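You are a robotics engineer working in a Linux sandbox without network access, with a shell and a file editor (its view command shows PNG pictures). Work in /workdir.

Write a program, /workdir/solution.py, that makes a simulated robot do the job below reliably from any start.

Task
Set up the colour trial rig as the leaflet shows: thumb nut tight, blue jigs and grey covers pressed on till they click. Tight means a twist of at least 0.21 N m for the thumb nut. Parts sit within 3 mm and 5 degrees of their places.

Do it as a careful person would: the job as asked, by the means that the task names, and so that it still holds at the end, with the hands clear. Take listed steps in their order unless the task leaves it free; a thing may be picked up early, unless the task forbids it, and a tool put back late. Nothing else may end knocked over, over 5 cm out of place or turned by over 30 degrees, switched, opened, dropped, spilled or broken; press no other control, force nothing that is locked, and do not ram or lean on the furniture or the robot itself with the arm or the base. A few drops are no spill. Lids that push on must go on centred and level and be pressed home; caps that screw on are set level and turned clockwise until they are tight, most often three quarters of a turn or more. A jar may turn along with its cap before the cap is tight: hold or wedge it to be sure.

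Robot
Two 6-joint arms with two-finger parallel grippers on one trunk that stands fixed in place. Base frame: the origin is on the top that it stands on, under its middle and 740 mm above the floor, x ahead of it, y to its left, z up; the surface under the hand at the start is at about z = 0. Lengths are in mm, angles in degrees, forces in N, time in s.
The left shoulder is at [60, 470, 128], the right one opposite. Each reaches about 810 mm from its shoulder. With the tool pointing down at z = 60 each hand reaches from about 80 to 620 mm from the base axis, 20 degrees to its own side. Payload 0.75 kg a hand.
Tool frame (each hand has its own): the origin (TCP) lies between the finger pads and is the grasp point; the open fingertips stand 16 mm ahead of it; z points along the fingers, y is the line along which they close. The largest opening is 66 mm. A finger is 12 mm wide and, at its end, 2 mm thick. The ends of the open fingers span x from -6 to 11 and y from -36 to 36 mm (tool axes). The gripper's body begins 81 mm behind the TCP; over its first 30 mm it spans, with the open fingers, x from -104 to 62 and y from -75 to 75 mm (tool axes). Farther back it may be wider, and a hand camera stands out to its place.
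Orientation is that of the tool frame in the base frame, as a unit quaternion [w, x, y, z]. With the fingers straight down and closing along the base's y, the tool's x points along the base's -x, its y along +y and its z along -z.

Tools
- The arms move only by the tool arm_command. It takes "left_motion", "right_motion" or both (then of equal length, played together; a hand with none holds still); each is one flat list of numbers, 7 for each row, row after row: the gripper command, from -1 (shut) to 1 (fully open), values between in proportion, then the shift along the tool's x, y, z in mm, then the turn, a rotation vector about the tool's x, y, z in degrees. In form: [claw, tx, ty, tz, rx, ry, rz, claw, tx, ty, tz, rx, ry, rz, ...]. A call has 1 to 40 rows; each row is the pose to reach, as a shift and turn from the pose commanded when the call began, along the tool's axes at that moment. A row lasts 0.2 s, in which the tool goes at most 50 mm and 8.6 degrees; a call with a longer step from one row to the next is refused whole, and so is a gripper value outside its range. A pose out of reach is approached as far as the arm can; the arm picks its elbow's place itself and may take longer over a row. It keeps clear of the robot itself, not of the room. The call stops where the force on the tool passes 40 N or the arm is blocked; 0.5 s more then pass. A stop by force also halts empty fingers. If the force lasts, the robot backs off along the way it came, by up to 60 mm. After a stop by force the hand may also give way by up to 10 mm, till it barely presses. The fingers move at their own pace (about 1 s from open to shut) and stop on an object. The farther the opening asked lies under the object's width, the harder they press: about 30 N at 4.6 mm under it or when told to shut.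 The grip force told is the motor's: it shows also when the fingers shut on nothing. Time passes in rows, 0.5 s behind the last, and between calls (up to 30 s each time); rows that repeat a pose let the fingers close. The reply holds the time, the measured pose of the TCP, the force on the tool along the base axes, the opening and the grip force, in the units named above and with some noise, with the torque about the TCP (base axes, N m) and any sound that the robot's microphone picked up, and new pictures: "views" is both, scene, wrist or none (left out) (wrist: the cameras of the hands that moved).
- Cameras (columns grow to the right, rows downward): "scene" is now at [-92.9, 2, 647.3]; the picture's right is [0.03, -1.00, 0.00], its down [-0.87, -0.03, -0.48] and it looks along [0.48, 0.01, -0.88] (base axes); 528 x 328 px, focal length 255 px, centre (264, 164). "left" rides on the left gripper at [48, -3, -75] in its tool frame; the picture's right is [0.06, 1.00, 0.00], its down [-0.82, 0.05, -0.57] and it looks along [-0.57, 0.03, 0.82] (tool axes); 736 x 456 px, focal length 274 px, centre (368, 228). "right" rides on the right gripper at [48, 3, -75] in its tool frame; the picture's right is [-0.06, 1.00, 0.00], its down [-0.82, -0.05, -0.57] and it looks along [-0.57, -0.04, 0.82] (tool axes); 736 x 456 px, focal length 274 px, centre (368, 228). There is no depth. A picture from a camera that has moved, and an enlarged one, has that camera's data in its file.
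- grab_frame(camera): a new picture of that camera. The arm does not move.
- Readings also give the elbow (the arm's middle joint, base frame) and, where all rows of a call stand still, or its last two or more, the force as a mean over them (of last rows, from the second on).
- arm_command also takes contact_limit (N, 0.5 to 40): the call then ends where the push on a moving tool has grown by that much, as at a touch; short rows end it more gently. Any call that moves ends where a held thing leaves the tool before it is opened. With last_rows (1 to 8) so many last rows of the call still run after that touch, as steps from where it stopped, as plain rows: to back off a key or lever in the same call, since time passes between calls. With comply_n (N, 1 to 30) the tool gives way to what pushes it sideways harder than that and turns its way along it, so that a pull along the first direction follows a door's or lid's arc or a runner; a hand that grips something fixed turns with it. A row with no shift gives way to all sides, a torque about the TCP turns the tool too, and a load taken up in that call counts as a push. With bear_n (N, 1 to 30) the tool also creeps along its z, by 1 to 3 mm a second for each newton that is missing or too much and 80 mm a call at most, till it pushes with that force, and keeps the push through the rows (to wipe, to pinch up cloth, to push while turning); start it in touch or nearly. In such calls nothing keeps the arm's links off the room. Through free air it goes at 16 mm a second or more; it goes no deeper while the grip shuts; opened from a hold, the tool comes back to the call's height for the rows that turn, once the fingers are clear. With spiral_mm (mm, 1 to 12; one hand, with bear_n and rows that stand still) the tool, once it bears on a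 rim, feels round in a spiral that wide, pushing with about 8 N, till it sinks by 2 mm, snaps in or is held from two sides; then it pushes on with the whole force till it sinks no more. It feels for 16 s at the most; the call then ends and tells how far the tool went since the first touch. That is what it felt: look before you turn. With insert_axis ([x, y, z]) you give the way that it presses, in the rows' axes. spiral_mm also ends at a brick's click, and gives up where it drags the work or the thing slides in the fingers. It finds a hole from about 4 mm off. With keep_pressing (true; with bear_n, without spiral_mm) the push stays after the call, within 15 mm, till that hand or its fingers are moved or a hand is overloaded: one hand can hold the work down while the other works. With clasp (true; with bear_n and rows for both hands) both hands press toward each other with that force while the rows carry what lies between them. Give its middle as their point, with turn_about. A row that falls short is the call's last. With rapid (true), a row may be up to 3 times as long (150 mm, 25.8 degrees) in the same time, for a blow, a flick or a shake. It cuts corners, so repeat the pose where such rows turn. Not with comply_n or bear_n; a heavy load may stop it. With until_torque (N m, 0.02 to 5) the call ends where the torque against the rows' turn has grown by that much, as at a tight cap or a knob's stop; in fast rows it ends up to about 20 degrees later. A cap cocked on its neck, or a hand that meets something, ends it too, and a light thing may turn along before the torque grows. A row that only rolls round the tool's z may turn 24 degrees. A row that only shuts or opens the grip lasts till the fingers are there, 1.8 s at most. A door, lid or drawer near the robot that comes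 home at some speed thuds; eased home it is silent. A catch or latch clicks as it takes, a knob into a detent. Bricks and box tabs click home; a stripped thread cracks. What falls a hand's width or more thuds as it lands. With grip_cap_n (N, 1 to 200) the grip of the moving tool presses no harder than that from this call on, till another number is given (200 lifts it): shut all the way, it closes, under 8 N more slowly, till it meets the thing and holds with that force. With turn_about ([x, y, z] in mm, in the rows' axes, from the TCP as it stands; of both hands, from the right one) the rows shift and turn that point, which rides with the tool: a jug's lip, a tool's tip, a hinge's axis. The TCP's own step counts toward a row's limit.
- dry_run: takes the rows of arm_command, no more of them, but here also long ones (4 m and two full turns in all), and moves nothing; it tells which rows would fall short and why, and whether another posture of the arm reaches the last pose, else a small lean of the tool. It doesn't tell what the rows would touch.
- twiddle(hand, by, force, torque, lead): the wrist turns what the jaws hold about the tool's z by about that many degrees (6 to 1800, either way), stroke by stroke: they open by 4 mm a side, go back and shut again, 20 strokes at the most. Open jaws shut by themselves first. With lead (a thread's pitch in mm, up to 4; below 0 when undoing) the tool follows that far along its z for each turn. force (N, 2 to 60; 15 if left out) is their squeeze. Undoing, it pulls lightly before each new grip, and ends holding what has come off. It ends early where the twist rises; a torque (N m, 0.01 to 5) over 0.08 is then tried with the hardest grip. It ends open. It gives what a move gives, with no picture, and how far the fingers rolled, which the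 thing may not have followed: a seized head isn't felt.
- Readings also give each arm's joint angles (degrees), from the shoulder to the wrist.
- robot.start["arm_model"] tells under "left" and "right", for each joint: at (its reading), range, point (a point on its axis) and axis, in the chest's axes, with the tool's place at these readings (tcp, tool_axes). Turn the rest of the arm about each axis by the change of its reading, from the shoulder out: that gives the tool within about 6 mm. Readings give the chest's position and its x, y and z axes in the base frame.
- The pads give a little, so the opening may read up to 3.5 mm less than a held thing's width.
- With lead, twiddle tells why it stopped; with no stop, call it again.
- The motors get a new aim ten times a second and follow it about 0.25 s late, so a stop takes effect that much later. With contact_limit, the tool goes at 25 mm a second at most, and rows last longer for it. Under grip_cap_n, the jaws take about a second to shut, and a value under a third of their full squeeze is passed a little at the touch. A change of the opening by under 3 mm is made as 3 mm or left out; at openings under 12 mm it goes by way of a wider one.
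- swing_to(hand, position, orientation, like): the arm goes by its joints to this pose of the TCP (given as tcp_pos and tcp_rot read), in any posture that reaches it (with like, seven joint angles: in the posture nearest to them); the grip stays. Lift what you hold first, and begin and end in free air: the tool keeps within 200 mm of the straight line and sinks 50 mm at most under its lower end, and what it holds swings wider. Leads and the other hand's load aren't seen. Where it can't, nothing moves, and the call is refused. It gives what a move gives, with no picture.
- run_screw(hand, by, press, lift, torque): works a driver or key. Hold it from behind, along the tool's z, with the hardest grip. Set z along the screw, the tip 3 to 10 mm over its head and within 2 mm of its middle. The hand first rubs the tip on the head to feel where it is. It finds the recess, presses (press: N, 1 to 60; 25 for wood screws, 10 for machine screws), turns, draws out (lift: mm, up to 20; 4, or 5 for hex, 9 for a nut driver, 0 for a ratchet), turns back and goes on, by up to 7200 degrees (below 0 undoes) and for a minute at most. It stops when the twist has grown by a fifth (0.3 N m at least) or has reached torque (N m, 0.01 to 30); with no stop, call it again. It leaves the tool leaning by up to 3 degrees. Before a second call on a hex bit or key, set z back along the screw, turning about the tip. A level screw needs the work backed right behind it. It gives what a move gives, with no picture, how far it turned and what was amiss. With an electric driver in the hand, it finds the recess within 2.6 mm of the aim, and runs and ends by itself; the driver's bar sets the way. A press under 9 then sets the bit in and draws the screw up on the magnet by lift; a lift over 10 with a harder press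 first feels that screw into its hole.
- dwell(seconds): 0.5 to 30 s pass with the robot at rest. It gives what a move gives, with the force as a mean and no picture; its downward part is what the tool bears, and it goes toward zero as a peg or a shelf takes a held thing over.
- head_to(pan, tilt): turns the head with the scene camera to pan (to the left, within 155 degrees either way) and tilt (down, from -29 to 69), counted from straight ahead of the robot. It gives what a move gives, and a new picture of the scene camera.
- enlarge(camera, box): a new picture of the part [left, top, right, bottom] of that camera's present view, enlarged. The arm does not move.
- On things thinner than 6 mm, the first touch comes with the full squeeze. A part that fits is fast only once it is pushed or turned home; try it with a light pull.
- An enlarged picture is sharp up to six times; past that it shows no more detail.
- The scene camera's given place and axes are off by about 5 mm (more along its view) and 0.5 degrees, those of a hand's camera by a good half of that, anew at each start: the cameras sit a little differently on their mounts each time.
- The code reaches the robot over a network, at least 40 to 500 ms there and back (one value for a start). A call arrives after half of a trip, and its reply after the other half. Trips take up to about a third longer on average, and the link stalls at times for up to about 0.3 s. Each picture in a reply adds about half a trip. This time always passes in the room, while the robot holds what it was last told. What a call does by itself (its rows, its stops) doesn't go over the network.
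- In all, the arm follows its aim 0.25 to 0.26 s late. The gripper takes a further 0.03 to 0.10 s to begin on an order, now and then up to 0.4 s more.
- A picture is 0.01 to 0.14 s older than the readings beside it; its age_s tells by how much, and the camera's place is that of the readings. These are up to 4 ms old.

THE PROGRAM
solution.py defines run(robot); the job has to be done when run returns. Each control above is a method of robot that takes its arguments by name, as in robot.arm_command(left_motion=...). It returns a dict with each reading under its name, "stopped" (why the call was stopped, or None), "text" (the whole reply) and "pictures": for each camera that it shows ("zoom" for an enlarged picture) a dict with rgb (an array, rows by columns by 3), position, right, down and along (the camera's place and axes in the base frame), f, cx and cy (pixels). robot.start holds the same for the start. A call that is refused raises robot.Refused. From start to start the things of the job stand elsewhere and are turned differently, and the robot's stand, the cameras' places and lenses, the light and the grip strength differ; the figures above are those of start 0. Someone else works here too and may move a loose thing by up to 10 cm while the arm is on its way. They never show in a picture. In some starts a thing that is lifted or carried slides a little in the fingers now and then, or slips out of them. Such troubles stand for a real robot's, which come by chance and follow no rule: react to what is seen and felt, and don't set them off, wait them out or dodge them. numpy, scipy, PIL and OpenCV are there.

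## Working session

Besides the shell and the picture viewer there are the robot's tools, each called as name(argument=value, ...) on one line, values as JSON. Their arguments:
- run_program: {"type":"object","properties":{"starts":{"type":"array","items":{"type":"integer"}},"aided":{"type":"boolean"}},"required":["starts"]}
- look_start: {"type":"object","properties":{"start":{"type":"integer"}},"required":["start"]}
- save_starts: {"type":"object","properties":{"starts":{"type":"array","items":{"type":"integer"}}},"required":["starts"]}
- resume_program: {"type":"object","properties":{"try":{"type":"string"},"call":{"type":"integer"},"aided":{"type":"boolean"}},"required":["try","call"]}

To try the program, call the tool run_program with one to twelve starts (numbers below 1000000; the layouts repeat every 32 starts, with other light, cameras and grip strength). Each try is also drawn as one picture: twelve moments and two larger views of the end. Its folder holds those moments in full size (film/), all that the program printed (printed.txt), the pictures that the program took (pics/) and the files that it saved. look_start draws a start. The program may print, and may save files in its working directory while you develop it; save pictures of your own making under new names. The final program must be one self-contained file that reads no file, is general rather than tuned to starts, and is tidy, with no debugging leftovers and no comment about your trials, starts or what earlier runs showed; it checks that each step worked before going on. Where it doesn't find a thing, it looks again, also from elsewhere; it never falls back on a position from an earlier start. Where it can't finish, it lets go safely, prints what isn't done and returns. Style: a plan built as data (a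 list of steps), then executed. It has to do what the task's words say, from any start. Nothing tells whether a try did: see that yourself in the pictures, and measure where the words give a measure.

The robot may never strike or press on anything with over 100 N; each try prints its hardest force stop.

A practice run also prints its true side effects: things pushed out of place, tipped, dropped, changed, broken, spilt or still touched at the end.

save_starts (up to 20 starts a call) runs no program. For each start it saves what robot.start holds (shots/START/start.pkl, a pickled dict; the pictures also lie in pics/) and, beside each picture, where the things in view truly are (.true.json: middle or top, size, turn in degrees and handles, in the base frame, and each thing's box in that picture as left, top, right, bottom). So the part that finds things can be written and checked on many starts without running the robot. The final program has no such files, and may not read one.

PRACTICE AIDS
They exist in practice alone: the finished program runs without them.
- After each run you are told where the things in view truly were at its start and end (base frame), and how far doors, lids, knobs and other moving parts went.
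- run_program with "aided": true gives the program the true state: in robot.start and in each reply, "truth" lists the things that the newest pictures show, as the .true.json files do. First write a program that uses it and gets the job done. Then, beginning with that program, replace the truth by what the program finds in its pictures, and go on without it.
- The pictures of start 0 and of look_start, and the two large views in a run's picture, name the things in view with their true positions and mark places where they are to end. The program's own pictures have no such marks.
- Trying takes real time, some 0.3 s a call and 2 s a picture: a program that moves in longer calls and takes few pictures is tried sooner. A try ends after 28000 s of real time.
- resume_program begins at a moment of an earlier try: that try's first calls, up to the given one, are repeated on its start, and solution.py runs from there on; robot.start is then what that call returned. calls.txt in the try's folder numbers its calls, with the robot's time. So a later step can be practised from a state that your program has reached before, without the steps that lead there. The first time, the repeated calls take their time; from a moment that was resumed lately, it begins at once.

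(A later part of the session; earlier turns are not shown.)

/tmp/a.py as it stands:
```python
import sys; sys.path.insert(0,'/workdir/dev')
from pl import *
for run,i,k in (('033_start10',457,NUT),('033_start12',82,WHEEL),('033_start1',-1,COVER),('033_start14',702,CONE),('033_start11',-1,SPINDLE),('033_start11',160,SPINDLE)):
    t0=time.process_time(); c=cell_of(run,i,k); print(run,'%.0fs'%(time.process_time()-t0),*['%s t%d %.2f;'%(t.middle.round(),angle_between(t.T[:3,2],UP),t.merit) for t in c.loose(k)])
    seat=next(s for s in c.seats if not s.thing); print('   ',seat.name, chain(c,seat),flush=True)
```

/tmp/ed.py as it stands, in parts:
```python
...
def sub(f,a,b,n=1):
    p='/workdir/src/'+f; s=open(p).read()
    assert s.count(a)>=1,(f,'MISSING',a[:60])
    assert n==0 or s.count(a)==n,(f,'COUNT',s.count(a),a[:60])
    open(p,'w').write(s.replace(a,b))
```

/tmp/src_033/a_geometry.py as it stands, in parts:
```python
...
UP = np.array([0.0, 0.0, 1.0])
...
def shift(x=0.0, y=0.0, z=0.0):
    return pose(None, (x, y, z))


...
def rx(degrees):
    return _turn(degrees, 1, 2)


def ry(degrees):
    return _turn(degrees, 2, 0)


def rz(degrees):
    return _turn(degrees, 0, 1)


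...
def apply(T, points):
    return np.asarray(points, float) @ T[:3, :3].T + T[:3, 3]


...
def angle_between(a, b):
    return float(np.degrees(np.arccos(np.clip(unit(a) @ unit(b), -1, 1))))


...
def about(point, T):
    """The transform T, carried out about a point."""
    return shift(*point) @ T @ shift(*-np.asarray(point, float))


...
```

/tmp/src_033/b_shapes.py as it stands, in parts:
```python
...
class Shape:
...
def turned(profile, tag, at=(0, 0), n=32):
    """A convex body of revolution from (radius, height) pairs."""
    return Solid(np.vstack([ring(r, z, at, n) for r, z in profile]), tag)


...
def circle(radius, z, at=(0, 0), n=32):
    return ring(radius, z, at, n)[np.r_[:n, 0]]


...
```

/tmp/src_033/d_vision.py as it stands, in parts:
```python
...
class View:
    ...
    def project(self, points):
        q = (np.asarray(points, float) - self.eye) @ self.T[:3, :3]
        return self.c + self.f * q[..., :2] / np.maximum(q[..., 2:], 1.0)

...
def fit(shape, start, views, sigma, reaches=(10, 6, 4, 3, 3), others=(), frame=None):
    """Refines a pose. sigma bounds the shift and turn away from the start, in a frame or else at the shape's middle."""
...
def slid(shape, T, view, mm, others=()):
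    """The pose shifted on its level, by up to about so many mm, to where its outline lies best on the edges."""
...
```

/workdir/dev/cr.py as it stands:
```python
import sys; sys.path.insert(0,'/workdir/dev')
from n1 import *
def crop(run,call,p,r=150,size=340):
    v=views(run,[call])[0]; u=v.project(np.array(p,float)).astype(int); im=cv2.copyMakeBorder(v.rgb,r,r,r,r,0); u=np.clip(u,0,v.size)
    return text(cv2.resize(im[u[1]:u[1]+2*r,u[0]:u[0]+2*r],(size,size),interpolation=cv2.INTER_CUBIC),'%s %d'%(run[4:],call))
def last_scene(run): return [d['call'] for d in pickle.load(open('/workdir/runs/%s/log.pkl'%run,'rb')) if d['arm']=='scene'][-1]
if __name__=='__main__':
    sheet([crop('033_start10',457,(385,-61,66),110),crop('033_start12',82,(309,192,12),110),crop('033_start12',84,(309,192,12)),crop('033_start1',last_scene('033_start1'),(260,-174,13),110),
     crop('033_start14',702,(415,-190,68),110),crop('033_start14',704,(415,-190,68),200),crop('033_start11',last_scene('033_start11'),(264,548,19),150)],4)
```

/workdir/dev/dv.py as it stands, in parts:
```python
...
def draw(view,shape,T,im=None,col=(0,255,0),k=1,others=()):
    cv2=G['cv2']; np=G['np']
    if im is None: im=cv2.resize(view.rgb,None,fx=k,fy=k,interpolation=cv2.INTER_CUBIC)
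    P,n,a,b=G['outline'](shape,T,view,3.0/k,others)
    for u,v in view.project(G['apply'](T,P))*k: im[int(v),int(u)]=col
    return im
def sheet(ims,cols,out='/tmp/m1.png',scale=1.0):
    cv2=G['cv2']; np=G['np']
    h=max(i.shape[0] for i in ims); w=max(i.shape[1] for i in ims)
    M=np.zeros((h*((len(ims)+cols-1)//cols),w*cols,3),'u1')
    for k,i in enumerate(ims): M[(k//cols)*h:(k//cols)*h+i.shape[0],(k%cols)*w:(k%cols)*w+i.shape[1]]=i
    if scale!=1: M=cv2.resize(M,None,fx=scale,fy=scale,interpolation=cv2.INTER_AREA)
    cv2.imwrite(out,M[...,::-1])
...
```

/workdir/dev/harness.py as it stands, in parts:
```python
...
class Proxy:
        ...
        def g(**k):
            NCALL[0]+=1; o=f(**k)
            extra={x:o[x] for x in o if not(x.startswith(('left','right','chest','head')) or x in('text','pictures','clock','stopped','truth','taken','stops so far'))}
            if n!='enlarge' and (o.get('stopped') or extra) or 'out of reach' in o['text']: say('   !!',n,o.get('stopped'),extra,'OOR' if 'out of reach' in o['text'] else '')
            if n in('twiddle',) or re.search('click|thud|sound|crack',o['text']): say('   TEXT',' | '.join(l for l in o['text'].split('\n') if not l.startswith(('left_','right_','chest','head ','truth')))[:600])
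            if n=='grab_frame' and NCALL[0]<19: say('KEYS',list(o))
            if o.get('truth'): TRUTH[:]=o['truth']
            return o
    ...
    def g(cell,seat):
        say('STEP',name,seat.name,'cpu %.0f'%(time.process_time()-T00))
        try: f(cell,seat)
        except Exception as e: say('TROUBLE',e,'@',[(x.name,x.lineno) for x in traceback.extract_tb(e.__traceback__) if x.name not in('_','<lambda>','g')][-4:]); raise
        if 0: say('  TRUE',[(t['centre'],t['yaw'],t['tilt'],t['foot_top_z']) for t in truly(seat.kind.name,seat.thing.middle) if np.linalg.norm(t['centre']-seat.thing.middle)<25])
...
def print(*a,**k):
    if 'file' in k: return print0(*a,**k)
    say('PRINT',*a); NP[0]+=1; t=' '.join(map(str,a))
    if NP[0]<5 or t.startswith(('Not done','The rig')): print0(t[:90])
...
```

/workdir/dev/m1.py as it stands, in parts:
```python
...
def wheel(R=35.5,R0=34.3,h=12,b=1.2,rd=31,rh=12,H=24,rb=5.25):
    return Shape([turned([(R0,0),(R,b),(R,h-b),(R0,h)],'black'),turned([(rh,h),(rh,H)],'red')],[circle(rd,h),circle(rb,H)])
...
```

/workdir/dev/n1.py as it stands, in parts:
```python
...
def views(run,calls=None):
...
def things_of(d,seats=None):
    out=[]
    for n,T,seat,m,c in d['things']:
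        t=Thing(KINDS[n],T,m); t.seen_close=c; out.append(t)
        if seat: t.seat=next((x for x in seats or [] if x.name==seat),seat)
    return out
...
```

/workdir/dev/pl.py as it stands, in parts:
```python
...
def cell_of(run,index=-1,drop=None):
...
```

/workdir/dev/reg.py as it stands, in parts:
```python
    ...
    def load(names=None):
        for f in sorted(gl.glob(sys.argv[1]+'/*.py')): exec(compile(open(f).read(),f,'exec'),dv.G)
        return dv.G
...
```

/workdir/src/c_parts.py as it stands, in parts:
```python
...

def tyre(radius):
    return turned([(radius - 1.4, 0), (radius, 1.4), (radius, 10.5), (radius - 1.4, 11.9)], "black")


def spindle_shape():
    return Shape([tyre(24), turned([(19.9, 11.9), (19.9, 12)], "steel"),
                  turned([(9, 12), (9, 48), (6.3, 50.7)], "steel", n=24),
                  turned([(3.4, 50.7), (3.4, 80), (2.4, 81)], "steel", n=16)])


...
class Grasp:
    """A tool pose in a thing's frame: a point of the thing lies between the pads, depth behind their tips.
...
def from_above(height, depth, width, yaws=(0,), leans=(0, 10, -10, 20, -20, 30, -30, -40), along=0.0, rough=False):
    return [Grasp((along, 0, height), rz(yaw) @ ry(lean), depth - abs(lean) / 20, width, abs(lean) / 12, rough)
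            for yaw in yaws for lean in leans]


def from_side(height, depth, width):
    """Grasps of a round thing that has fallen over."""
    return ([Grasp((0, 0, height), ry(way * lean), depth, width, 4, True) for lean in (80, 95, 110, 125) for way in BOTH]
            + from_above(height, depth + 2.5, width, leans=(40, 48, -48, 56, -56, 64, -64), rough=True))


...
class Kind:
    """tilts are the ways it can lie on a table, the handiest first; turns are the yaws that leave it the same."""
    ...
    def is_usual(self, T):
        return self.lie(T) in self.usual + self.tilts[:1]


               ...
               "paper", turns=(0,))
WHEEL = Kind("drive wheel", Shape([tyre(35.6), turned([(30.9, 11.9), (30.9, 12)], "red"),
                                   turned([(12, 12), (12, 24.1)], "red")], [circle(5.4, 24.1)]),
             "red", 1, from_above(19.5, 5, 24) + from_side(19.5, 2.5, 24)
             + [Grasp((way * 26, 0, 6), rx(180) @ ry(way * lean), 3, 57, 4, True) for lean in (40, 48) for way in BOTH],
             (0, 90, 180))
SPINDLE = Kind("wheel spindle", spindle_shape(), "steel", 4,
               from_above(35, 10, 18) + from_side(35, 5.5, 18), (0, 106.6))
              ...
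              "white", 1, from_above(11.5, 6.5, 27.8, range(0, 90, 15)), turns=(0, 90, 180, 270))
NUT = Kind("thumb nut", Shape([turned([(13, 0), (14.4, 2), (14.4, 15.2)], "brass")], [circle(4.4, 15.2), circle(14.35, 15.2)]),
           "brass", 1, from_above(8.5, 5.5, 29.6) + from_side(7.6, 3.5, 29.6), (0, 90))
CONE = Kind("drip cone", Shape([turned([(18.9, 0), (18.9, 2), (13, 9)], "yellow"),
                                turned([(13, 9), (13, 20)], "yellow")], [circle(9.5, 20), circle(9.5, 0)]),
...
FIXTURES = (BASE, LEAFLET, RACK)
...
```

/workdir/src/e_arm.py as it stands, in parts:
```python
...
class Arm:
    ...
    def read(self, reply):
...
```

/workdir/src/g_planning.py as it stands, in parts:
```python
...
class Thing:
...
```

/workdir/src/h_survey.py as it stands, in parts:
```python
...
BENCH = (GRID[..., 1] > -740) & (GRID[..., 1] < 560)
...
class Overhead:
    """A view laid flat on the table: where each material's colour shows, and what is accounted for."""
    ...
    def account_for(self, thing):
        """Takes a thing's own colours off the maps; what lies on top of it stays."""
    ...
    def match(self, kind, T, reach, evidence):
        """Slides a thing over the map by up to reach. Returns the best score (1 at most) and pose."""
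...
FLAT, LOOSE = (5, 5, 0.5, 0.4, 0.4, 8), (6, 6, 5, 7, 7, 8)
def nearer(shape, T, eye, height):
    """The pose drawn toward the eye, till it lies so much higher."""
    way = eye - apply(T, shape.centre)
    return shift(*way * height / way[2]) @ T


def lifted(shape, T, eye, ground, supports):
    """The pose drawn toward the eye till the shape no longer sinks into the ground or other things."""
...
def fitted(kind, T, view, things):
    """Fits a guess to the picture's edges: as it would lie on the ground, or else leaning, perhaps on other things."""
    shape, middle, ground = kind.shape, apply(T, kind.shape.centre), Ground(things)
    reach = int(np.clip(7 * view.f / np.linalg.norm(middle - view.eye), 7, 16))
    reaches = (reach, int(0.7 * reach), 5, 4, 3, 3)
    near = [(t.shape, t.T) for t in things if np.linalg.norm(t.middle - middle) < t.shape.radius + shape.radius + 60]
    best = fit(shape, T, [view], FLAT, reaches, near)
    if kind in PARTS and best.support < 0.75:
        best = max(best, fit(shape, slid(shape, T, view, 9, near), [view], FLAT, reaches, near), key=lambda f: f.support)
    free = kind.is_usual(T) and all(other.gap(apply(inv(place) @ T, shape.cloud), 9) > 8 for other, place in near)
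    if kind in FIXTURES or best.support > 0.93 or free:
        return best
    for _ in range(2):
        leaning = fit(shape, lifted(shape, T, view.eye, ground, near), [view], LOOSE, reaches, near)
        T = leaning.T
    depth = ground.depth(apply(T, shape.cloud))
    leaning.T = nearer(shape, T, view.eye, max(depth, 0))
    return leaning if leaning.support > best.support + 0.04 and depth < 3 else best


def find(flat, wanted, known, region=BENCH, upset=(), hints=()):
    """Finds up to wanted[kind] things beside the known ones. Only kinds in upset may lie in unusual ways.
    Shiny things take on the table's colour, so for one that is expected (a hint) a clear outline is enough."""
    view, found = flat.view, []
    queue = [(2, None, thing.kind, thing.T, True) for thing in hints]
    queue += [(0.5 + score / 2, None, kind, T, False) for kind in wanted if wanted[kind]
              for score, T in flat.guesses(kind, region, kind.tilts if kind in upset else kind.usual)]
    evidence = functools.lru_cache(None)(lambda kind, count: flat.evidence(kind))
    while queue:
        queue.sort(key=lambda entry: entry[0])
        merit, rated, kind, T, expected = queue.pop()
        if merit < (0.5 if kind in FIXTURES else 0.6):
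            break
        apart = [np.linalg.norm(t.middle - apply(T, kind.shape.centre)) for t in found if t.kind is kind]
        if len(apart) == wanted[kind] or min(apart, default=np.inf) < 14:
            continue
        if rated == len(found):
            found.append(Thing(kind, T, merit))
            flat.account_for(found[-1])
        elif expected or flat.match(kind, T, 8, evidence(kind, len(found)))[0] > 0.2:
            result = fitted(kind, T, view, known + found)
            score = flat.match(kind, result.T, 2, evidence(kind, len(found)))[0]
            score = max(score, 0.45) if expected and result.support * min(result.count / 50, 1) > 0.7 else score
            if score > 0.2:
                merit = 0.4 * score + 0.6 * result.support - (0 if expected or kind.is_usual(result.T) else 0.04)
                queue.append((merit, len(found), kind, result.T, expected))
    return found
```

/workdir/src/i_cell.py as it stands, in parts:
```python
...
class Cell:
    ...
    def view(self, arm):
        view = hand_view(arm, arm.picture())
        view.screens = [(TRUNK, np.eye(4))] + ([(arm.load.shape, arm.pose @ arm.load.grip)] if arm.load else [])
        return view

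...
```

```bash
cd /workdir; cat > /tmp/b.py <<'E'
import sys; sys.path.insert(0,'/workdir/dev')
from pl import *
from cr import crop
import dv
G=dv.G
f0=G['fitted']
def fitted(kind,T,view,things):
    r=f0(kind,T,view,things)
    if kind is K: print('  fitted',apply(T,kind.shape.centre).round(),'t%d'%angle_between(T[:3,2],UP),'->',apply(r.T,kind.shape.centre).round(),'t%d'%angle_between(r.T[:3,2],UP),'%.2f'%r.support,r.count)
    return r
G['fitted']=fitted
g0=Overhead.guesses
def guesses(s,kind,region,tilts):
    r=g0(s,kind,region,tilts)
    if kind is K:
        for sc,T in r: print(' guess %.2f'%sc,apply(T,kind.shape.centre).round(),'t%d'%angle_between(T[:3,2],UP))
    return r
Overhead.guesses=guesses
ims=[]
for run,i,K,p in (('033_start10',457,NUT,(385,-61,66)),('033_start12',82,WHEEL,(309,192,12)),('033_start11',160,SPINDLE,(397,97,69))):
    print(run); c=cell_of(run,i,K); ims.append(crop(run,i,p,110))
sheet(ims,3)
E
python3 /tmp/b.py
```

```text
033_start10
 guess 0.65 [290. 536.   8.] t0
 guess 0.70 [288. 530.  14.] t90
 guess 0.60 [327. 510.   8.] t0
 guess 0.66 [323. 505.  14.] t90
 guess 0.66 [323. 507.  14.] t90
 guess 0.96 [434. -67.   8.] t0
 guess 0.92 [389. -61.  65.] t0
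 guess 0.96 [428. -67.  14.] t90
 guess 0.94 [382. -61.  72.] t90
 guess 0.94 [409. -64.  38.] t0
 guess 0.94 [384. -61.  72.] t90
 guess 0.59 [292. 512.   8.] t0
 guess 0.62 [286. 507.  14.] t90
 guess 0.53 [ 367. -334.    8.] t0
 guess 0.61 [ 362. -331.   14.] t90
 guess 0.55 [ 505. -109.    8.] t0
 guess 0.60 [ 501. -108.   14.] t90
 guess 0.58 [ 256. -231.    8.] t0
 guess 0.66 [ 254. -229.   14.] t90
 guess 0.28 [329. 422.  14.] t90
 guess 0.59 [ 159. -162.    8.] t0
 guess 0.61 [ 158. -160.   14.] t90
 guess 0.66 [ 254. -229.   14.] t90
 guess 0.28 [282. 422.  14.] t90
 guess 0.33 [730. 350.  14.] t90
 guess 0.57 [ 499. -110.   14.] t90
 guess 0.24 [ 747. -555.   14.] t90
  fitted [434. -67.   8.] t0 -> [387. -60.  65.] t1 0.78 50
  fitted [428. -67.  14.] t90 -> [382. -60.  72.] t89 1.00 32
  fitted [382. -61.  72.] t90 -> [382. -60.  72.] t89 0.97 34
  fitted [384. -61.  72.] t90 -> [384. -60.  72.] t90 0.85 51
  fitted [409. -64.  38.] t0 -> [387. -60.  65.] t1 0.79 44
  fitted [389. -61.  65.] t0 -> [387. -61.  65.] t0 0.76 50
  fitted [382. -60.  72.] t89 -> [382. -60.  72.] t89 0.97 34
  fitted [382. -60.  72.] t89 -> [382. -60.  72.] t89 1.00 34
033_start12
 guess 0.83 [312. 196.  12.] t0
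 guess 0.52 [292. 185.  36.] t90
  fitted [312. 196.  12.] t0 -> [312. 197.  12.] t0 0.69 133
  fitted [292. 185.  36.] t90 -> [291. 185.  36.] t89 0.36 126
  fitted [312. 197.  12.] t0 -> [312. 197.  12.] t0 0.68 133
033_start11
 guess 0.36 [461. 555.  15.] t106
 guess 0.43 [ 459. -596.   15.] t106
 guess 0.24 [323. 479.  15.] t106
 guess 0.72 [617. 332.  40.] t0
 guess 0.67 [223. 426.  40.] t0
 guess 0.69 [178. 338.  40.] t0
 guess 0.34 [403.  93.  72.] t0
 guess 0.46 [422.  86.  15.] t106
 guess 0.46 [397.  84.  46.] t106
 guess 0.25 [ 428. -612.   15.] t106
 guess 0.27 [ 252. -716.   15.] t106
 guess 0.34 [ 180. -696.   15.] t106
 guess 0.23 [262.  -6.  15.] t106
  fitted [617. 332.  40.] t0 -> [617. 332.  40.] t0 0.81 100
  fitted [178. 338.  40.] t0 -> [178. 338.  40.] t0 0.94 133
  fitted [223. 426.  40.] t0 -> [223. 427.  40.] t0 0.95 134
  fitted [617. 332.  40.] t0 -> [617. 332.  40.] t0 0.81 100
  fitted [397.  84.  46.] t106 -> [399.  78.  46.] t106 0.26 72
  fitted [422.  86.  15.] t106 -> [423.  82.  15.] t106 0.39 34
  fitted [ 459. -596.   15.] t106 -> [ 460. -599.   15.] t106 0.08 119
  fitted [461. 555.  15.] t106 -> [458. 552.  15.] t106 0.25 117
  fitted [403.  93.  72.] t0 -> [398.  85.  72.] t0 0.25 106
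  fitted [ 180. -696.   15.] t106 -> [ 176. -689.   17.] t111 0.53 34
  fitted [ 252. -716.   15.] t106 -> [ 251. -717.   15.] t108 0.38 47
  fitted [ 428. -612.   15.] t106 -> [ 422. -618.   15.] t106 0.19 121
  fitted [323. 479.  15.] t106 -> [325. 478.  15.] t106 0.27 120
  fitted [262.  -6.  15.] t106 -> [248.  -4.  43.] t109 0.29 103
 guess 0.43 [459. 600.  15.] t106
 guess 0.59 [459. 696.  15.] t106
 guess 0.45 [459. 649.  15.] t106
 guess 0.25 [ 510. -778.   15.] t106
 guess 0.25 [669. 745.  15.] t106
 guess 0.25 [ 632. -881.   40.] t0
 guess 0.25 [ 641. -858.   15.] t106
 guess 0.24 [663. 743.  15.] t106
 guess 0.37 [ 383. -776.   15.] t106
  fitted [459. 696.  15.] t106 -> [458. 697.  15.] t106 0.28 122
  fitted [459. 649.  15.] t106 -> [457. 648.  15.] t106 0.31 122
  fitted [459. 600.  15.] t106 -> [458. 600.  15.] t106 0.31 117
  fitted [ 383. -776.   15.] t106 -> [ 383. -778.   17.] t110 0.55 45
  fitted [ 510. -778.   15.] t106 -> [ 514. -781.   15.] t106 0.35 118
  fitted [669. 745.  15.] t106 -> [667. 745.  15.] t106 0.19 109
  fitted [ 632. -881.   40.] t0 -> [ 637. -890.   40.] t0 0.41 88
  fitted [ 641. -858.   15.] t106 -> [ 643. -863.   15.] t106 0.43 103
  fitted [663. 743.  15.] t106 -> [668. 753.  15.] t106 0.18 109
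```

View /tmp/m1.png

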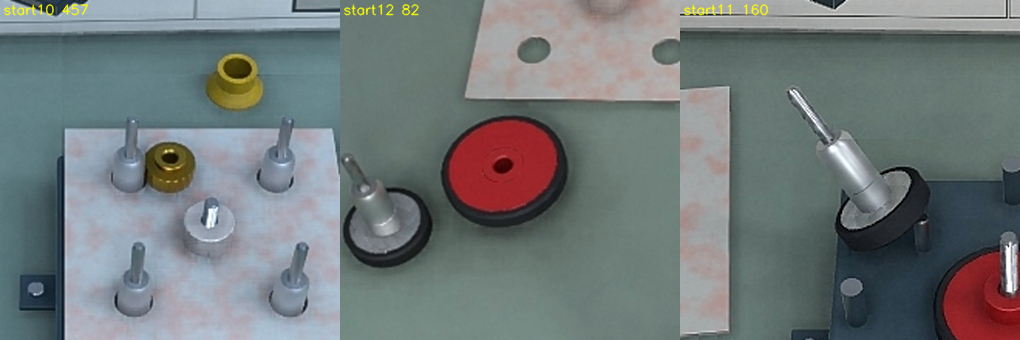

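```bash
cd /workdir; cat > /tmp/b.py <<'E'
import sys; sys.path.insert(0,'/workdir/dev')
from pl import *
from cr import crop
L=pickle.load(open('/workdir/runs/033_start10/log.pkl','rb'))
ims=[]
for d in L:
    if d['call']>380 and 'truth' in d:
        t=[x for x in d['truth'] if 'nut' in x['name']]
        if t:
            print(d['call'],d['arm'],d['load'] and d['load'][0],{k:v for k,v in t[0].items() if k not in('box','name')})
            if len(ims)<6: ims.append(crop('033_start10',d['call'],t[0]['centre'],60))
ims.append(crop('033_start10',457,(385,-61,66),45))
d0=[d for d in L if d['arm']=='scene'][0]; n=[t for t in things_of(d0) if t.kind is NUT][0]
ims.append(crop('033_start10',d0['call'],n.middle,45))
sheet(ims,4)
E
python3 /tmp/b.py
```

```text
381 left spray shield {'centre': [482.0, -14.0, 8.0], 'size': [30.0, 29.0, 15.0], 'yaw': 23.0, 'tilt': 0, 'foot_top_z': [0.0, 15.0]}
403 left None {'centre': [482.0, -14.0, 8.0], 'size': [30.0, 29.0, 15.0], 'yaw': 23.0, 'tilt': 0, 'foot_top_z': [0.0, 15.0]}
408 left spray shield {'centre': [482.0, -14.0, 8.0], 'size': [30.0, 29.0, 15.0], 'yaw': 23.0, 'tilt': 0, 'foot_top_z': [0.0, 15.0]}
412 left spray shield {'centre': [482.0, -14.0, 8.0], 'size': [30.0, 29.0, 15.0], 'yaw': 23.0, 'tilt': 0, 'foot_top_z': [0.0, 15.0]}
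414 left spray shield {'centre': [482.0, -14.0, 8.0], 'size': [30.0, 29.0, 15.0], 'yaw': 23.0, 'tilt': 0, 'foot_top_z': [0.0, 15.0]}
428 left None {'centre': [482.0, -14.0, 8.0], 'size': [30.0, 29.0, 15.0], 'yaw': 23.0, 'tilt': 0, 'foot_top_z': [0.0, 15.0]}
431 right None {'centre': [482.0, -14.0, 8.0], 'size': [30.0, 29.0, 15.0], 'yaw': 23.0, 'tilt': 0, 'foot_top_z': [0.0, 15.0]}
437 right thumb nut {'centre': [486.0, -15.0, 8.0], 'size': [30.0, 29.0, 15.0], 'yaw': 24.0, 'tilt': 0, 'foot_top_z': [0.0, 15.0]}
459 right None {'centre': [385.0, -61.0, 66.0], 'size': [30.0, 29.0, 15.0], 'yaw': 2.0, 'tilt': 180, 'foot_top_z': [58.0, 73.0]}
464 right drip cone {'centre': [385.0, -61.0, 66.0], 'size': [30.0, 29.0, 15.0], 'yaw': 2.0, 'tilt': 180, 'foot_top_z': [58.0, 73.0]}
467 right drip cone {'centre': [385.0, -61.0, 66.0], 'size': [30.0, 29.0, 15.0], 'yaw': 2.0, 'tilt': 180, 'foot_top_z': [58.0, 73.0]}
472 right None {'centre': [385.0, -61.0, 66.0], 'size': [30.0, 29.0, 15.0], 'yaw': 2.0, 'tilt': 180, 'foot_top_z': [58.0, 73.0]}
```

View /tmp/m1.png

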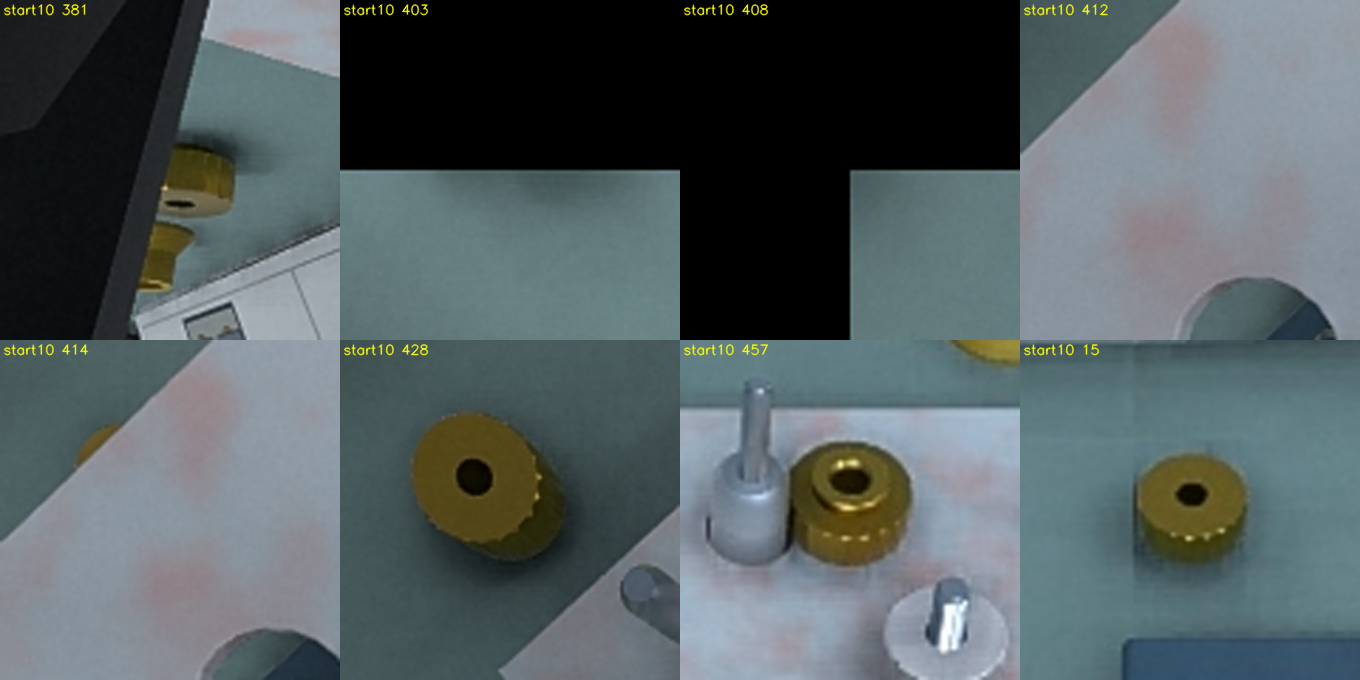

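```bash
cd /workdir; cat dev/dv.py | head -60; cat > /tmp/b.py <<'E'
import sys; sys.path.insert(0,'/workdir/dev')
from pl import *
from cr import crop
V=views('033_start10',[457,459,464,467,472])
ims=[]
for r,h in ((9,3),(8,3),(10,3),(9,4),(9,2.5),(8,4),(8.5,3.5)):
    sh=Shape([turned([(r-0.5,0),(r,0.5),(r,h)],'brass'),turned([(14.4,h),(14.4,15.2)],'brass')],[circle(4.4,15.2),circle(14.35,15.2),circle(4.4,0),circle(14.35,h)])
    out=[]
    for v in V[:2]:
        T=shift(385,-61,73)@rx(180); F=fit(sh,slid(sh,T,v,8),[v],(5,5,1,1,1,1),(8,6,4,3,3)); out.append('%.2f %d %s'%(F.support,F.count,F.T[:3,3].round(1)))
        if (r,h)==(9,3):
            u=(v.project(F.T[:3,3])*6).astype(int); ims.append(draw(v,sh,F.T,k=6)[max(u[1]-200,0):u[1]+200,max(u[0]-200,0):u[0]+200])
    print(r,h,out)
ims=[cv2.resize(i,(400,400)) for i in ims]
sheet(ims,2)
E
python3 /tmp/b.py
```

```text
import pickle,sys,glob,os,time
G={}
def load(names=None):
    for f in sorted(glob.glob('/workdir/src/*.py')):
        if names is None or os.path.basename(f)[0] in names: exec(compile(open(f).read(),f,'exec'),G)
    return G
def draw(view,shape,T,im=None,col=(0,255,0),k=1,others=()):
    cv2=G['cv2']; np=G['np']
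    if im is None: im=cv2.resize(view.rgb,None,fx=k,fy=k,interpolation=cv2.INTER_CUBIC)
    P,n,a,b=G['outline'](shape,T,view,3.0/k,others)
    for u,v in view.project(G['apply'](T,P))*k: im[int(v),int(u)]=col
    return im
def sheet(ims,cols,out='/tmp/m1.png',scale=1.0):
    cv2=G['cv2']; np=G['np']
    h=max(i.shape[0] for i in ims); w=max(i.shape[1] for i in ims)
    M=np.zeros((h*((len(ims)+cols-1)//cols),w*cols,3),'u1')
    for k,i in enumerate(ims): M[(k//cols)*h:(k//cols)*h+i.shape[0],(k%cols)*w:(k%cols)*w+i.shape[1]]=i
    if scale!=1: M=cv2.resize(M,None,fx=scale,fy=scale,interpolation=cv2.INTER_AREA)
    cv2.imwrite(out,M[...,::-1])
def text(im,s,at=(3,14),col=(255,255,0)):
    G['cv2'].putText(im,s,at,0,0.45,col,1,G['cv2'].LINE_AA); return im
def plot(series,w=520,h=300,title=''):
    """series: list of (x,y,colour,join)"""
    cv2=G['cv2']; np=G['np']; im=np.full((h,w,3),255,'u1')
    X=np.concatenate([s[0] for s in series]); Y=np.concatenate([s[1] for s in series]); x0,x1,y0,y1=X.min(),X.max(),Y.min(),Y.max()
    f=lambda x,y:(int(30+(x-x0)/(x1-x0+1e-9)*(w-40)),int(h-15-(y-y0)/(y1-y0+1e-9)*(h-35)))
    if y0<0<y1: cv2.line(im,f(x0,0),f(x1,0),(200,200,200))
    for x,y,c,j in series:
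        P=[f(a,b) for a,b in zip(x,y)]
        for p in P: cv2.circle(im,p,2,c,-1)
        if j:
            for p,q in zip(P,P[1:]): cv2.line(im,p,q,c,1,cv2.LINE_AA)
    text(im,f'{title} x {x0:.2f}..{x1:.2f} y {y0:.2f}..{y1:.2f}',col=(0,0,0)); return im
9 3 ['0.85 75 [389.6 -60.7  73. ]', '0.00 0 [385. -61.  73.]']
8 3 ['0.86 74 [389.5 -60.7  72.9]', '0.00 0 [385. -61.  73.]']
10 3 ['0.83 75 [389.6 -60.7  73. ]', '0.00 0 [385. -61.  73.]']
9 4 ['0.80 74 [390.  -60.8  73. ]', '0.00 0 [385. -61.  73.]']
9 2.5 ['0.84 75 [389.  -60.6  73. ]', '0.00 0 [385. -61.  73.]']
8 4 ['0.82 74 [390.  -60.8  73. ]', '0.00 0 [385. -61.  73.]']
8.5 3.5 ['0.86 73 [389.8 -60.7  73. ]', '0.00 0 [385. -61.  73.]']Traceback (most recent call last):
  File "/tmp/b.py", line 14, in <module>
    ims=[cv2.resize(i,(400,400)) for i in ims]
         ~~~~~~~~~~^^^^^^^^^^^^^
cv2.error: OpenCV(4.12.0) /io/opencv/modules/imgproc/src/resize.cpp:4208: error: (-215:Assertion failed) !ssize.empty() in function 'resize'
```

View /tmp/m1.png

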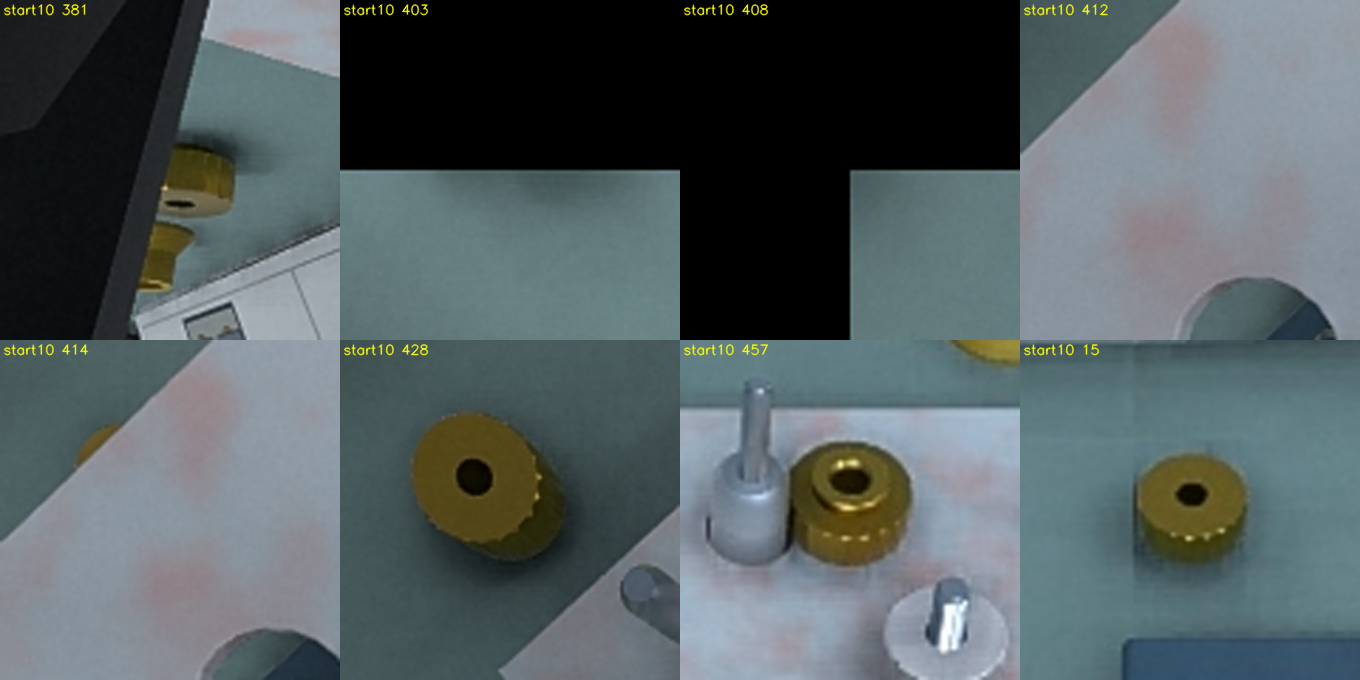

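```bash
cd /workdir; cat > /tmp/b.py <<'E'
import sys; sys.path.insert(0,'/workdir/dev')
from pl import *
V=views('033_start10',[381,428,431,437,457])
ims=[]
for r,h,b in ((9,3,0),(9,3,0.8),(9,4,0),(9,3.5,0.5)):
    sh=Shape([turned([(r-0.5,0),(r,0.5),(r,h)],'brass'),turned([(14.4-b,h),(14.4,h+b),(14.4,15.2)],'brass')],[circle(4.4,15.2),circle(14.35,15.2),circle(4.4,0),circle(14.35-b,h)])
    out=[]
    for v in V:
        T=shift(385,-61,73)@rx(180) if v.d['call']==457 else shift(482,-14,0); F=fit(sh,slid(sh,T,v,8),[v],(5,5,1,1,1,1),(8,6,4,3,3)); out.append('%.2f %d %s'%(F.support,F.count,F.T[:3,3].round(1)))
        if (r,h,b)==(9,3,0):
            u=(v.project(F.T[:3,3])*5).astype(int); ims.append(draw(v,sh,F.T,k=5)[max(u[1]-200,0):u[1]+200,max(u[0]-200,0):u[0]+200])
    print(r,h,b,out)
ims=[cv2.resize(i,(300,300)) for i in ims if i.size]
sheet(ims,5)
E
python3 /tmp/b.py
```

```text
9 3 0 ['0.90 20 [487.5 -17.9   0.1]', '0.86 97 [488.  -13.8  -0.2]', '0.86 106 [487.2 -13.9  -0.2]', '0.89 110 [491.1 -14.3  -0.1]', '0.85 75 [389.6 -60.7  73. ]']
9 3 0.8 ['0.95 19 [487.5 -18.    0.1]', '0.84 86 [487.5 -13.9   0.2]', '0.86 92 [487.1 -14.6   0.4]', '0.91 91 [490.8 -15.5   0.7]', '0.76 73 [389.9 -60.8  73. ]']
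9 4 0 ['1.00 20 [487.5 -18.1   0.1]', '0.88 99 [487.3 -14.    0.3]', '0.87 107 [487.1 -14.8   0.6]', '0.91 109 [490.7 -15.9   1. ]', '0.80 74 [390.  -60.8  73. ]']
9 3.5 0.5 ['0.95 20 [487.2 -17.3   0.4]', '0.87 92 [487.3 -14.    0.4]', '0.86 98 [487.1 -14.8   0.6]', '0.93 103 [490.7 -16.    1. ]', '0.77 73 [390.  -60.7  73. ]']
```

View /tmp/m1.png

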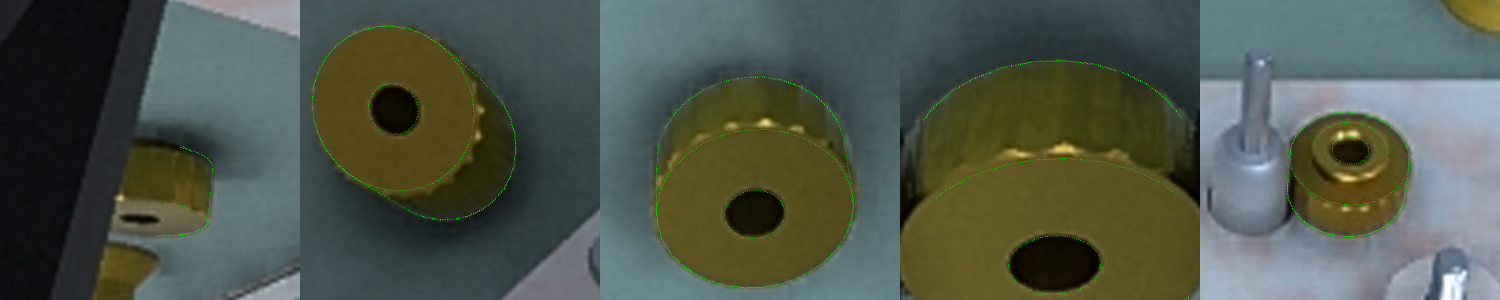

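```bash
cd /workdir; rm -rf /tmp/src_034pre; cp -r src /tmp/src_034pre; cat /tmp/ed.py; cat dev/det.py; cat > /tmp/b.py <<'E'
import sys; sys.path.insert(0,'/workdir/dev')
from pl import *
from cr import crop
ims=[]
for run in ('033_start11','033_start14','033_start16','033_start10','033_start1'):
    n=0
    for d in pickle.load(open('/workdir/runs/%s/log.pkl'%run,'rb')):
        for t in d.get('truth',[]):
            if 'spindle' in t['name'] and t['tilt']>60 and not d['load'] and n<3:
                v=np.array(t['centre'])-d['T'][:3,3]
                if np.linalg.norm(v)<260 and angle_between(v,d['T'][:3,2])<35: ims.append(crop(run,d['call'],t['centre'],110,240)); n+=1
sheet(ims[:12],6)
E
python3 /tmp/b.py
```

```text
import sys
def sub(f,a,b,n=1):
    p='/workdir/src/'+f; s=open(p).read()
    assert s.count(a)>=1,(f,'MISSING',a[:60])
    assert n==0 or s.count(a)==n,(f,'COUNT',s.count(a),a[:60])
    open(p,'w').write(s.replace(a,b))
import sys; sys.path.insert(0,'/workdir/dev')
from sv import *; st0=stitched; globals().update(load('abcdegh')); import sv; sv.stitched=st0
np.set_printoptions(precision=2,suppress=True,linewidth=190)
KINDS={k.name:k for k in list(globals().values()) if isinstance(k,Kind)}
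ims=[]; RES={}
for n in list(map(int,sys.argv[1:])) or LAY:
    p,TT,o=survey_data(n); v=View(p,camera_pose(p)); v.screens=[(TRUNK,np.eye(4))]; t0=time.time(); O=Overhead(v)
    F=find(O,{k:1 for k in FIXTURES},[]); F+=find(O,{k:k.count for k in PARTS},F,upset=PARTS if os.environ.get('UP') else ())
    RES[n]=[(t.kind.name,t.T) for t in F]
    s='%d %.0fs n=%d '%(n,time.time()-t0,len(F))
    for k in FIXTURES+PARTS: s+=k.name.split()[-1][:4]+' '+','.join('%.0f'%(100*t.merit) for t in F if t.kind is k)+' '
    print(s); E=[]
    for e in TT:
        c=[t for t in F if t.kind.name==e['name']]
        if not c: print('   MISSING',e['name'],e['centre']); continue
        t=min(c,key=lambda t:np.linalg.norm(t.middle-e['centre'])); d=t.middle-e['centre']; E.append(d)
        dy=0 if t.shape.round else wrap(heading(t.T[:3,0])-e['yaw'],90 if t.kind is SHIELD else 360)
        if np.linalg.norm(d)>11 or abs(dy)>5: print('   off',e['name'],e['centre'],d.round(0),'yaw %.0f'%dy,'tilt',e['tilt'],'%.0f'%angle_between(t.T[:3,2],UP))
    im=v.rgb.copy()
    for t in F: draw(v,t.shape,t.T,im)
    ims.append(im[300:1100,400:1750])
pickle.dump(RES,open('/workdir/dev/layouts%d.pkl'%len(RES),'wb'))
sheet(ims[:2],1,'/tmp/m1.png',1)
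```

View /tmp/m1.png

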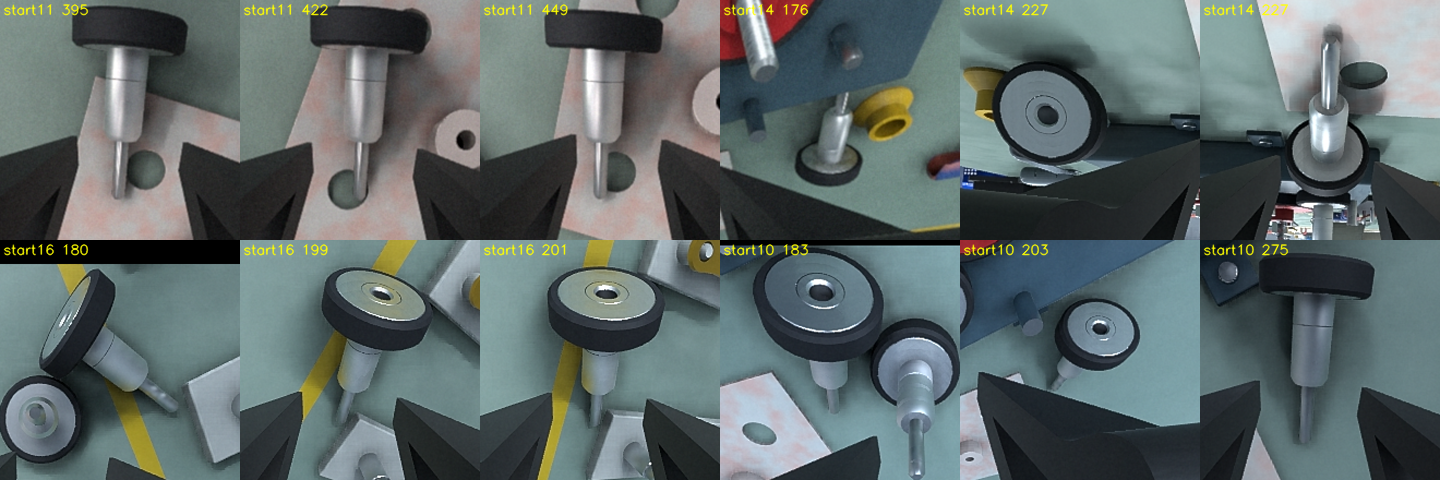

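```bash
cd /workdir; cat > /tmp/e.py <<'E'
import sys; sys.path.insert(0,'/tmp')
from ed import sub
sub('c_parts.py','''def tyre(radius):
    return turned([(radius - 1.4, 0), (radius, 1.4), (radius, 10.5), (radius - 1.4, 11.9)], "black")


def spindle_shape():
    return Shape([tyre(24), turned([(19.9, 11.9), (19.9, 12)], "steel"),
                  turned([(9, 12), (9, 48), (6.3, 50.7)], "steel", n=24),
                  turned([(3.4, 50.7), (3.4, 80), (2.4, 81)], "steel", n=16)])
''','''def wheel(radius, disc, tag):
    """A rubber tyre round a disc, which shows on both faces."""
    return [turned([(radius - 1.4, 0.1), (radius, 1.4), (radius, 10.5), (radius - 1.4, 11.9)], "black"),
            turned([(disc, 0), (disc, 0.1)], tag), turned([(disc, 11.9), (disc, 12)], tag)]


def spindle_shape():
    return Shape(wheel(24, 19.9, "steel") + [turned([(9, 12), (9, 48), (6.3, 50.7)], "steel", n=24),
                                             turned([(3.4, 50.7), (3.4, 80), (2.4, 81)], "steel", n=16)], [circle(4.2, 0)])


def nut_shape():
    return Shape([turned([(8.3, 0), (8.8, 0.5), (8.8, 3)], "brass"), turned([(14.4, 3), (14.4, 15.2)], "brass")],
                 [circle(radius, z) for radius, z in ((4.4, 0), (14.35, 3), (14.35, 15.2), (4.4, 15.2))])
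''')
sub('c_parts.py','''WHEEL = Kind("drive wheel", Shape([tyre(35.6), turned([(30.9, 11.9), (30.9, 12)], "red"),
                                   turned([(12, 12), (12, 24.1)], "red")], [circle(5.4, 24.1)]),
''','''WHEEL = Kind("drive wheel", Shape(wheel(35.6, 30.9, "red") + [turned([(12, 12), (12, 24.1)], "red")],
                                  [circle(5.4, 0), circle(5.4, 24.1)]),
''')
sub('c_parts.py','''NUT = Kind("thumb nut", Shape([turned([(13, 0), (14.4, 2), (14.4, 15.2)], "brass")], [circle(4.4, 15.2), circle(14.35, 15.2)]),
           "brass", 1, from_above(8.5, 5.5, 29.6) + from_side(7.6, 3.5, 29.6), (0, 90))
''','''NUT = Kind("thumb nut", nut_shape(), "brass", 1, from_above(8.5, 5.5, 29.6) + from_side(9, 3.5, 29.6)
           + [Grasp((0, 0, 8), rx(180) @ ry(lean), 4, 29.6, 4, True) for lean in (0, 30, -30, 42, -42)], (0, 90, 180))
''')
s=open('/workdir/src/h_survey.py').read()
i=s.index('def find(')
s=s[:i]+'''class Guess:
    """A pose that a thing may have. It counts as rated once it is fitted beside all the things found so far."""

    def __init__(self, kind, T, merit, expected=False):
        self.kind, self.T, self.merit, self.expected = kind, T, merit, expected
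        self.rated, self.edges = None, 0.0

    def distance(self, other):
        centre = self.kind.shape.centre
        return np.linalg.norm(apply(self.T, centre) - apply(other.T, centre)) if other.kind is self.kind else np.inf

    def rate(self, flat, evidence, things):
        """Shiny things take on the table's colour, so for one that is expected a clear outline is enough."""
        kind, self.merit, self.rated = self.kind, 0.0, len(things)
        if self.expected or flat.match(kind, self.T, 8, evidence)[0] > 0.2:
            found = fitted(kind, self.T, flat.view, things)
            score = flat.match(kind, found.T, 2, evidence)[0]
            score = max(score, 0.45) if self.expected and found.support * min(found.count / 50, 1) > 0.7 else score
            if score > 0.2:
                self.merit = 0.4 * score + 0.6 * found.support - (0 if self.expected or kind.is_usual(found.T) else 0.04)
                self.T, self.edges = found.T, found.count * (found.support - 0.6)


def find(flat, wanted, known, region=BENCH, upset=(), hints=()):
    """Finds up to wanted[kind] things beside the known ones; hints are things that are expected.
    Only kinds in upset may lie in unusual ways; of two good readings of one, that with more edges for it wins."""
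    guesses = [Guess(thing.kind, thing.T, 2, True) for thing in hints]
    guesses += [Guess(kind, T, 0.5 + score / 2) for kind in wanted if wanted[kind]
                for score, T in flat.guesses(kind, region, kind.tilts if kind in upset else kind.usual)]
    evidence, found = functools.lru_cache(None)(lambda kind, count: flat.evidence(kind)), []
    while True:
        guesses = [g for g in guesses if g.merit >= (0.5 if g.kind in FIXTURES else 0.6)
                   and sum(t.kind is g.kind for t in found) < wanted[g.kind] and all(g.distance(t) > 14 for t in found)]
        if not guesses:
            return found
        first = max(guesses, key=lambda g: g.merit)
        rivals = [g for g in guesses if g.kind in upset and g.distance(first) < 14 and g.merit > first.merit - 0.1]
        stale = next((g for g in [first] + rivals if g.rated != len(known + found)), None)
        if stale:
            stale.rate(flat, evidence(stale.kind, len(found)), known + found)
        else:
            best = max([first] + rivals, key=lambda g: g.edges)
            found.append(Thing(best.kind, best.T, best.merit))
            flat.account_for(found[-1])
'''
open('/workdir/src/h_survey.py','w').write(s)
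sub('h_survey.py','''    for _ in range(2):
        leaning = fit(shape, lifted(shape, T, view.eye, ground, near), [view], LOOSE, reaches, near)
        T = leaning.T
    depth = ground.depth(apply(T, shape.cloud))
    leaning.T = nearer(shape, T, view.eye, max(depth, 0))
    return leaning if leaning.support > best.support + 0.04 and depth < 3 else best
''','''
    def leaning(T):
        for _ in range(2):
            found = fit(shape, lifted(shape, T, view.eye, ground, near), [view], LOOSE, reaches, near)
            T = found.T
        depth = ground.depth(apply(T, shape.cloud))
        found.T, found.support = nearer(shape, T, view.eye, max(depth, 0)), found.support * (depth < 3)
        return found

    options = [leaning(T)]
    if max(best.support, options[0].support) < 0.65 and near and kind.is_usual(T):
        options += [leaning(slid(shape, about(middle, rz(way) @ rx(20) @ rz(-way)) @ T, view, 12, near))
                    for way in range(0, 360, 45)]
    other = max(options, key=lambda found: found.support * min(found.count / best.count, 1) if best.count else 0)
    return other if other.support > best.support + 0.04 else best
''')
E
python3 /tmp/e.py && python3 /tmp/a.py
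```

```text
033_start10 10s [387. -60.  65.] t3 0.92;
    thumb nut 0:g2 c2->FINAL  1s
033_start12 9s [306. 193.  12.] t179 0.78;
    drive wheel 180:g23 c7->90 | 90:g19 c9->12 | 0:g4 c2->FINAL  3s
033_start1 15s [ 253. -179.   19.] t115 0.86;
    far right cover 112:g72 c4->90 | 90:g8 c8->22 | 0:g4 c3->FINAL  5s
033_start14 11s [ 419. -187.   66.] t0 0.98;
    near right cone 0:g0 c0->FINAL  0s
033_start11 14s [263. 551.  19.] t98 0.73;
    near right spindle 106:g9 c10->12 | 0:g2 c1->FINAL  1s
033_start11 13s [178. 338.  40.] t0 0.85; [223. 427.  40.] t0 0.84; [617. 332.  40.] t0 0.78; [400. 100.  77.] t33 0.76;
    far left spindle 0:g0 c1->FINAL  0s
```

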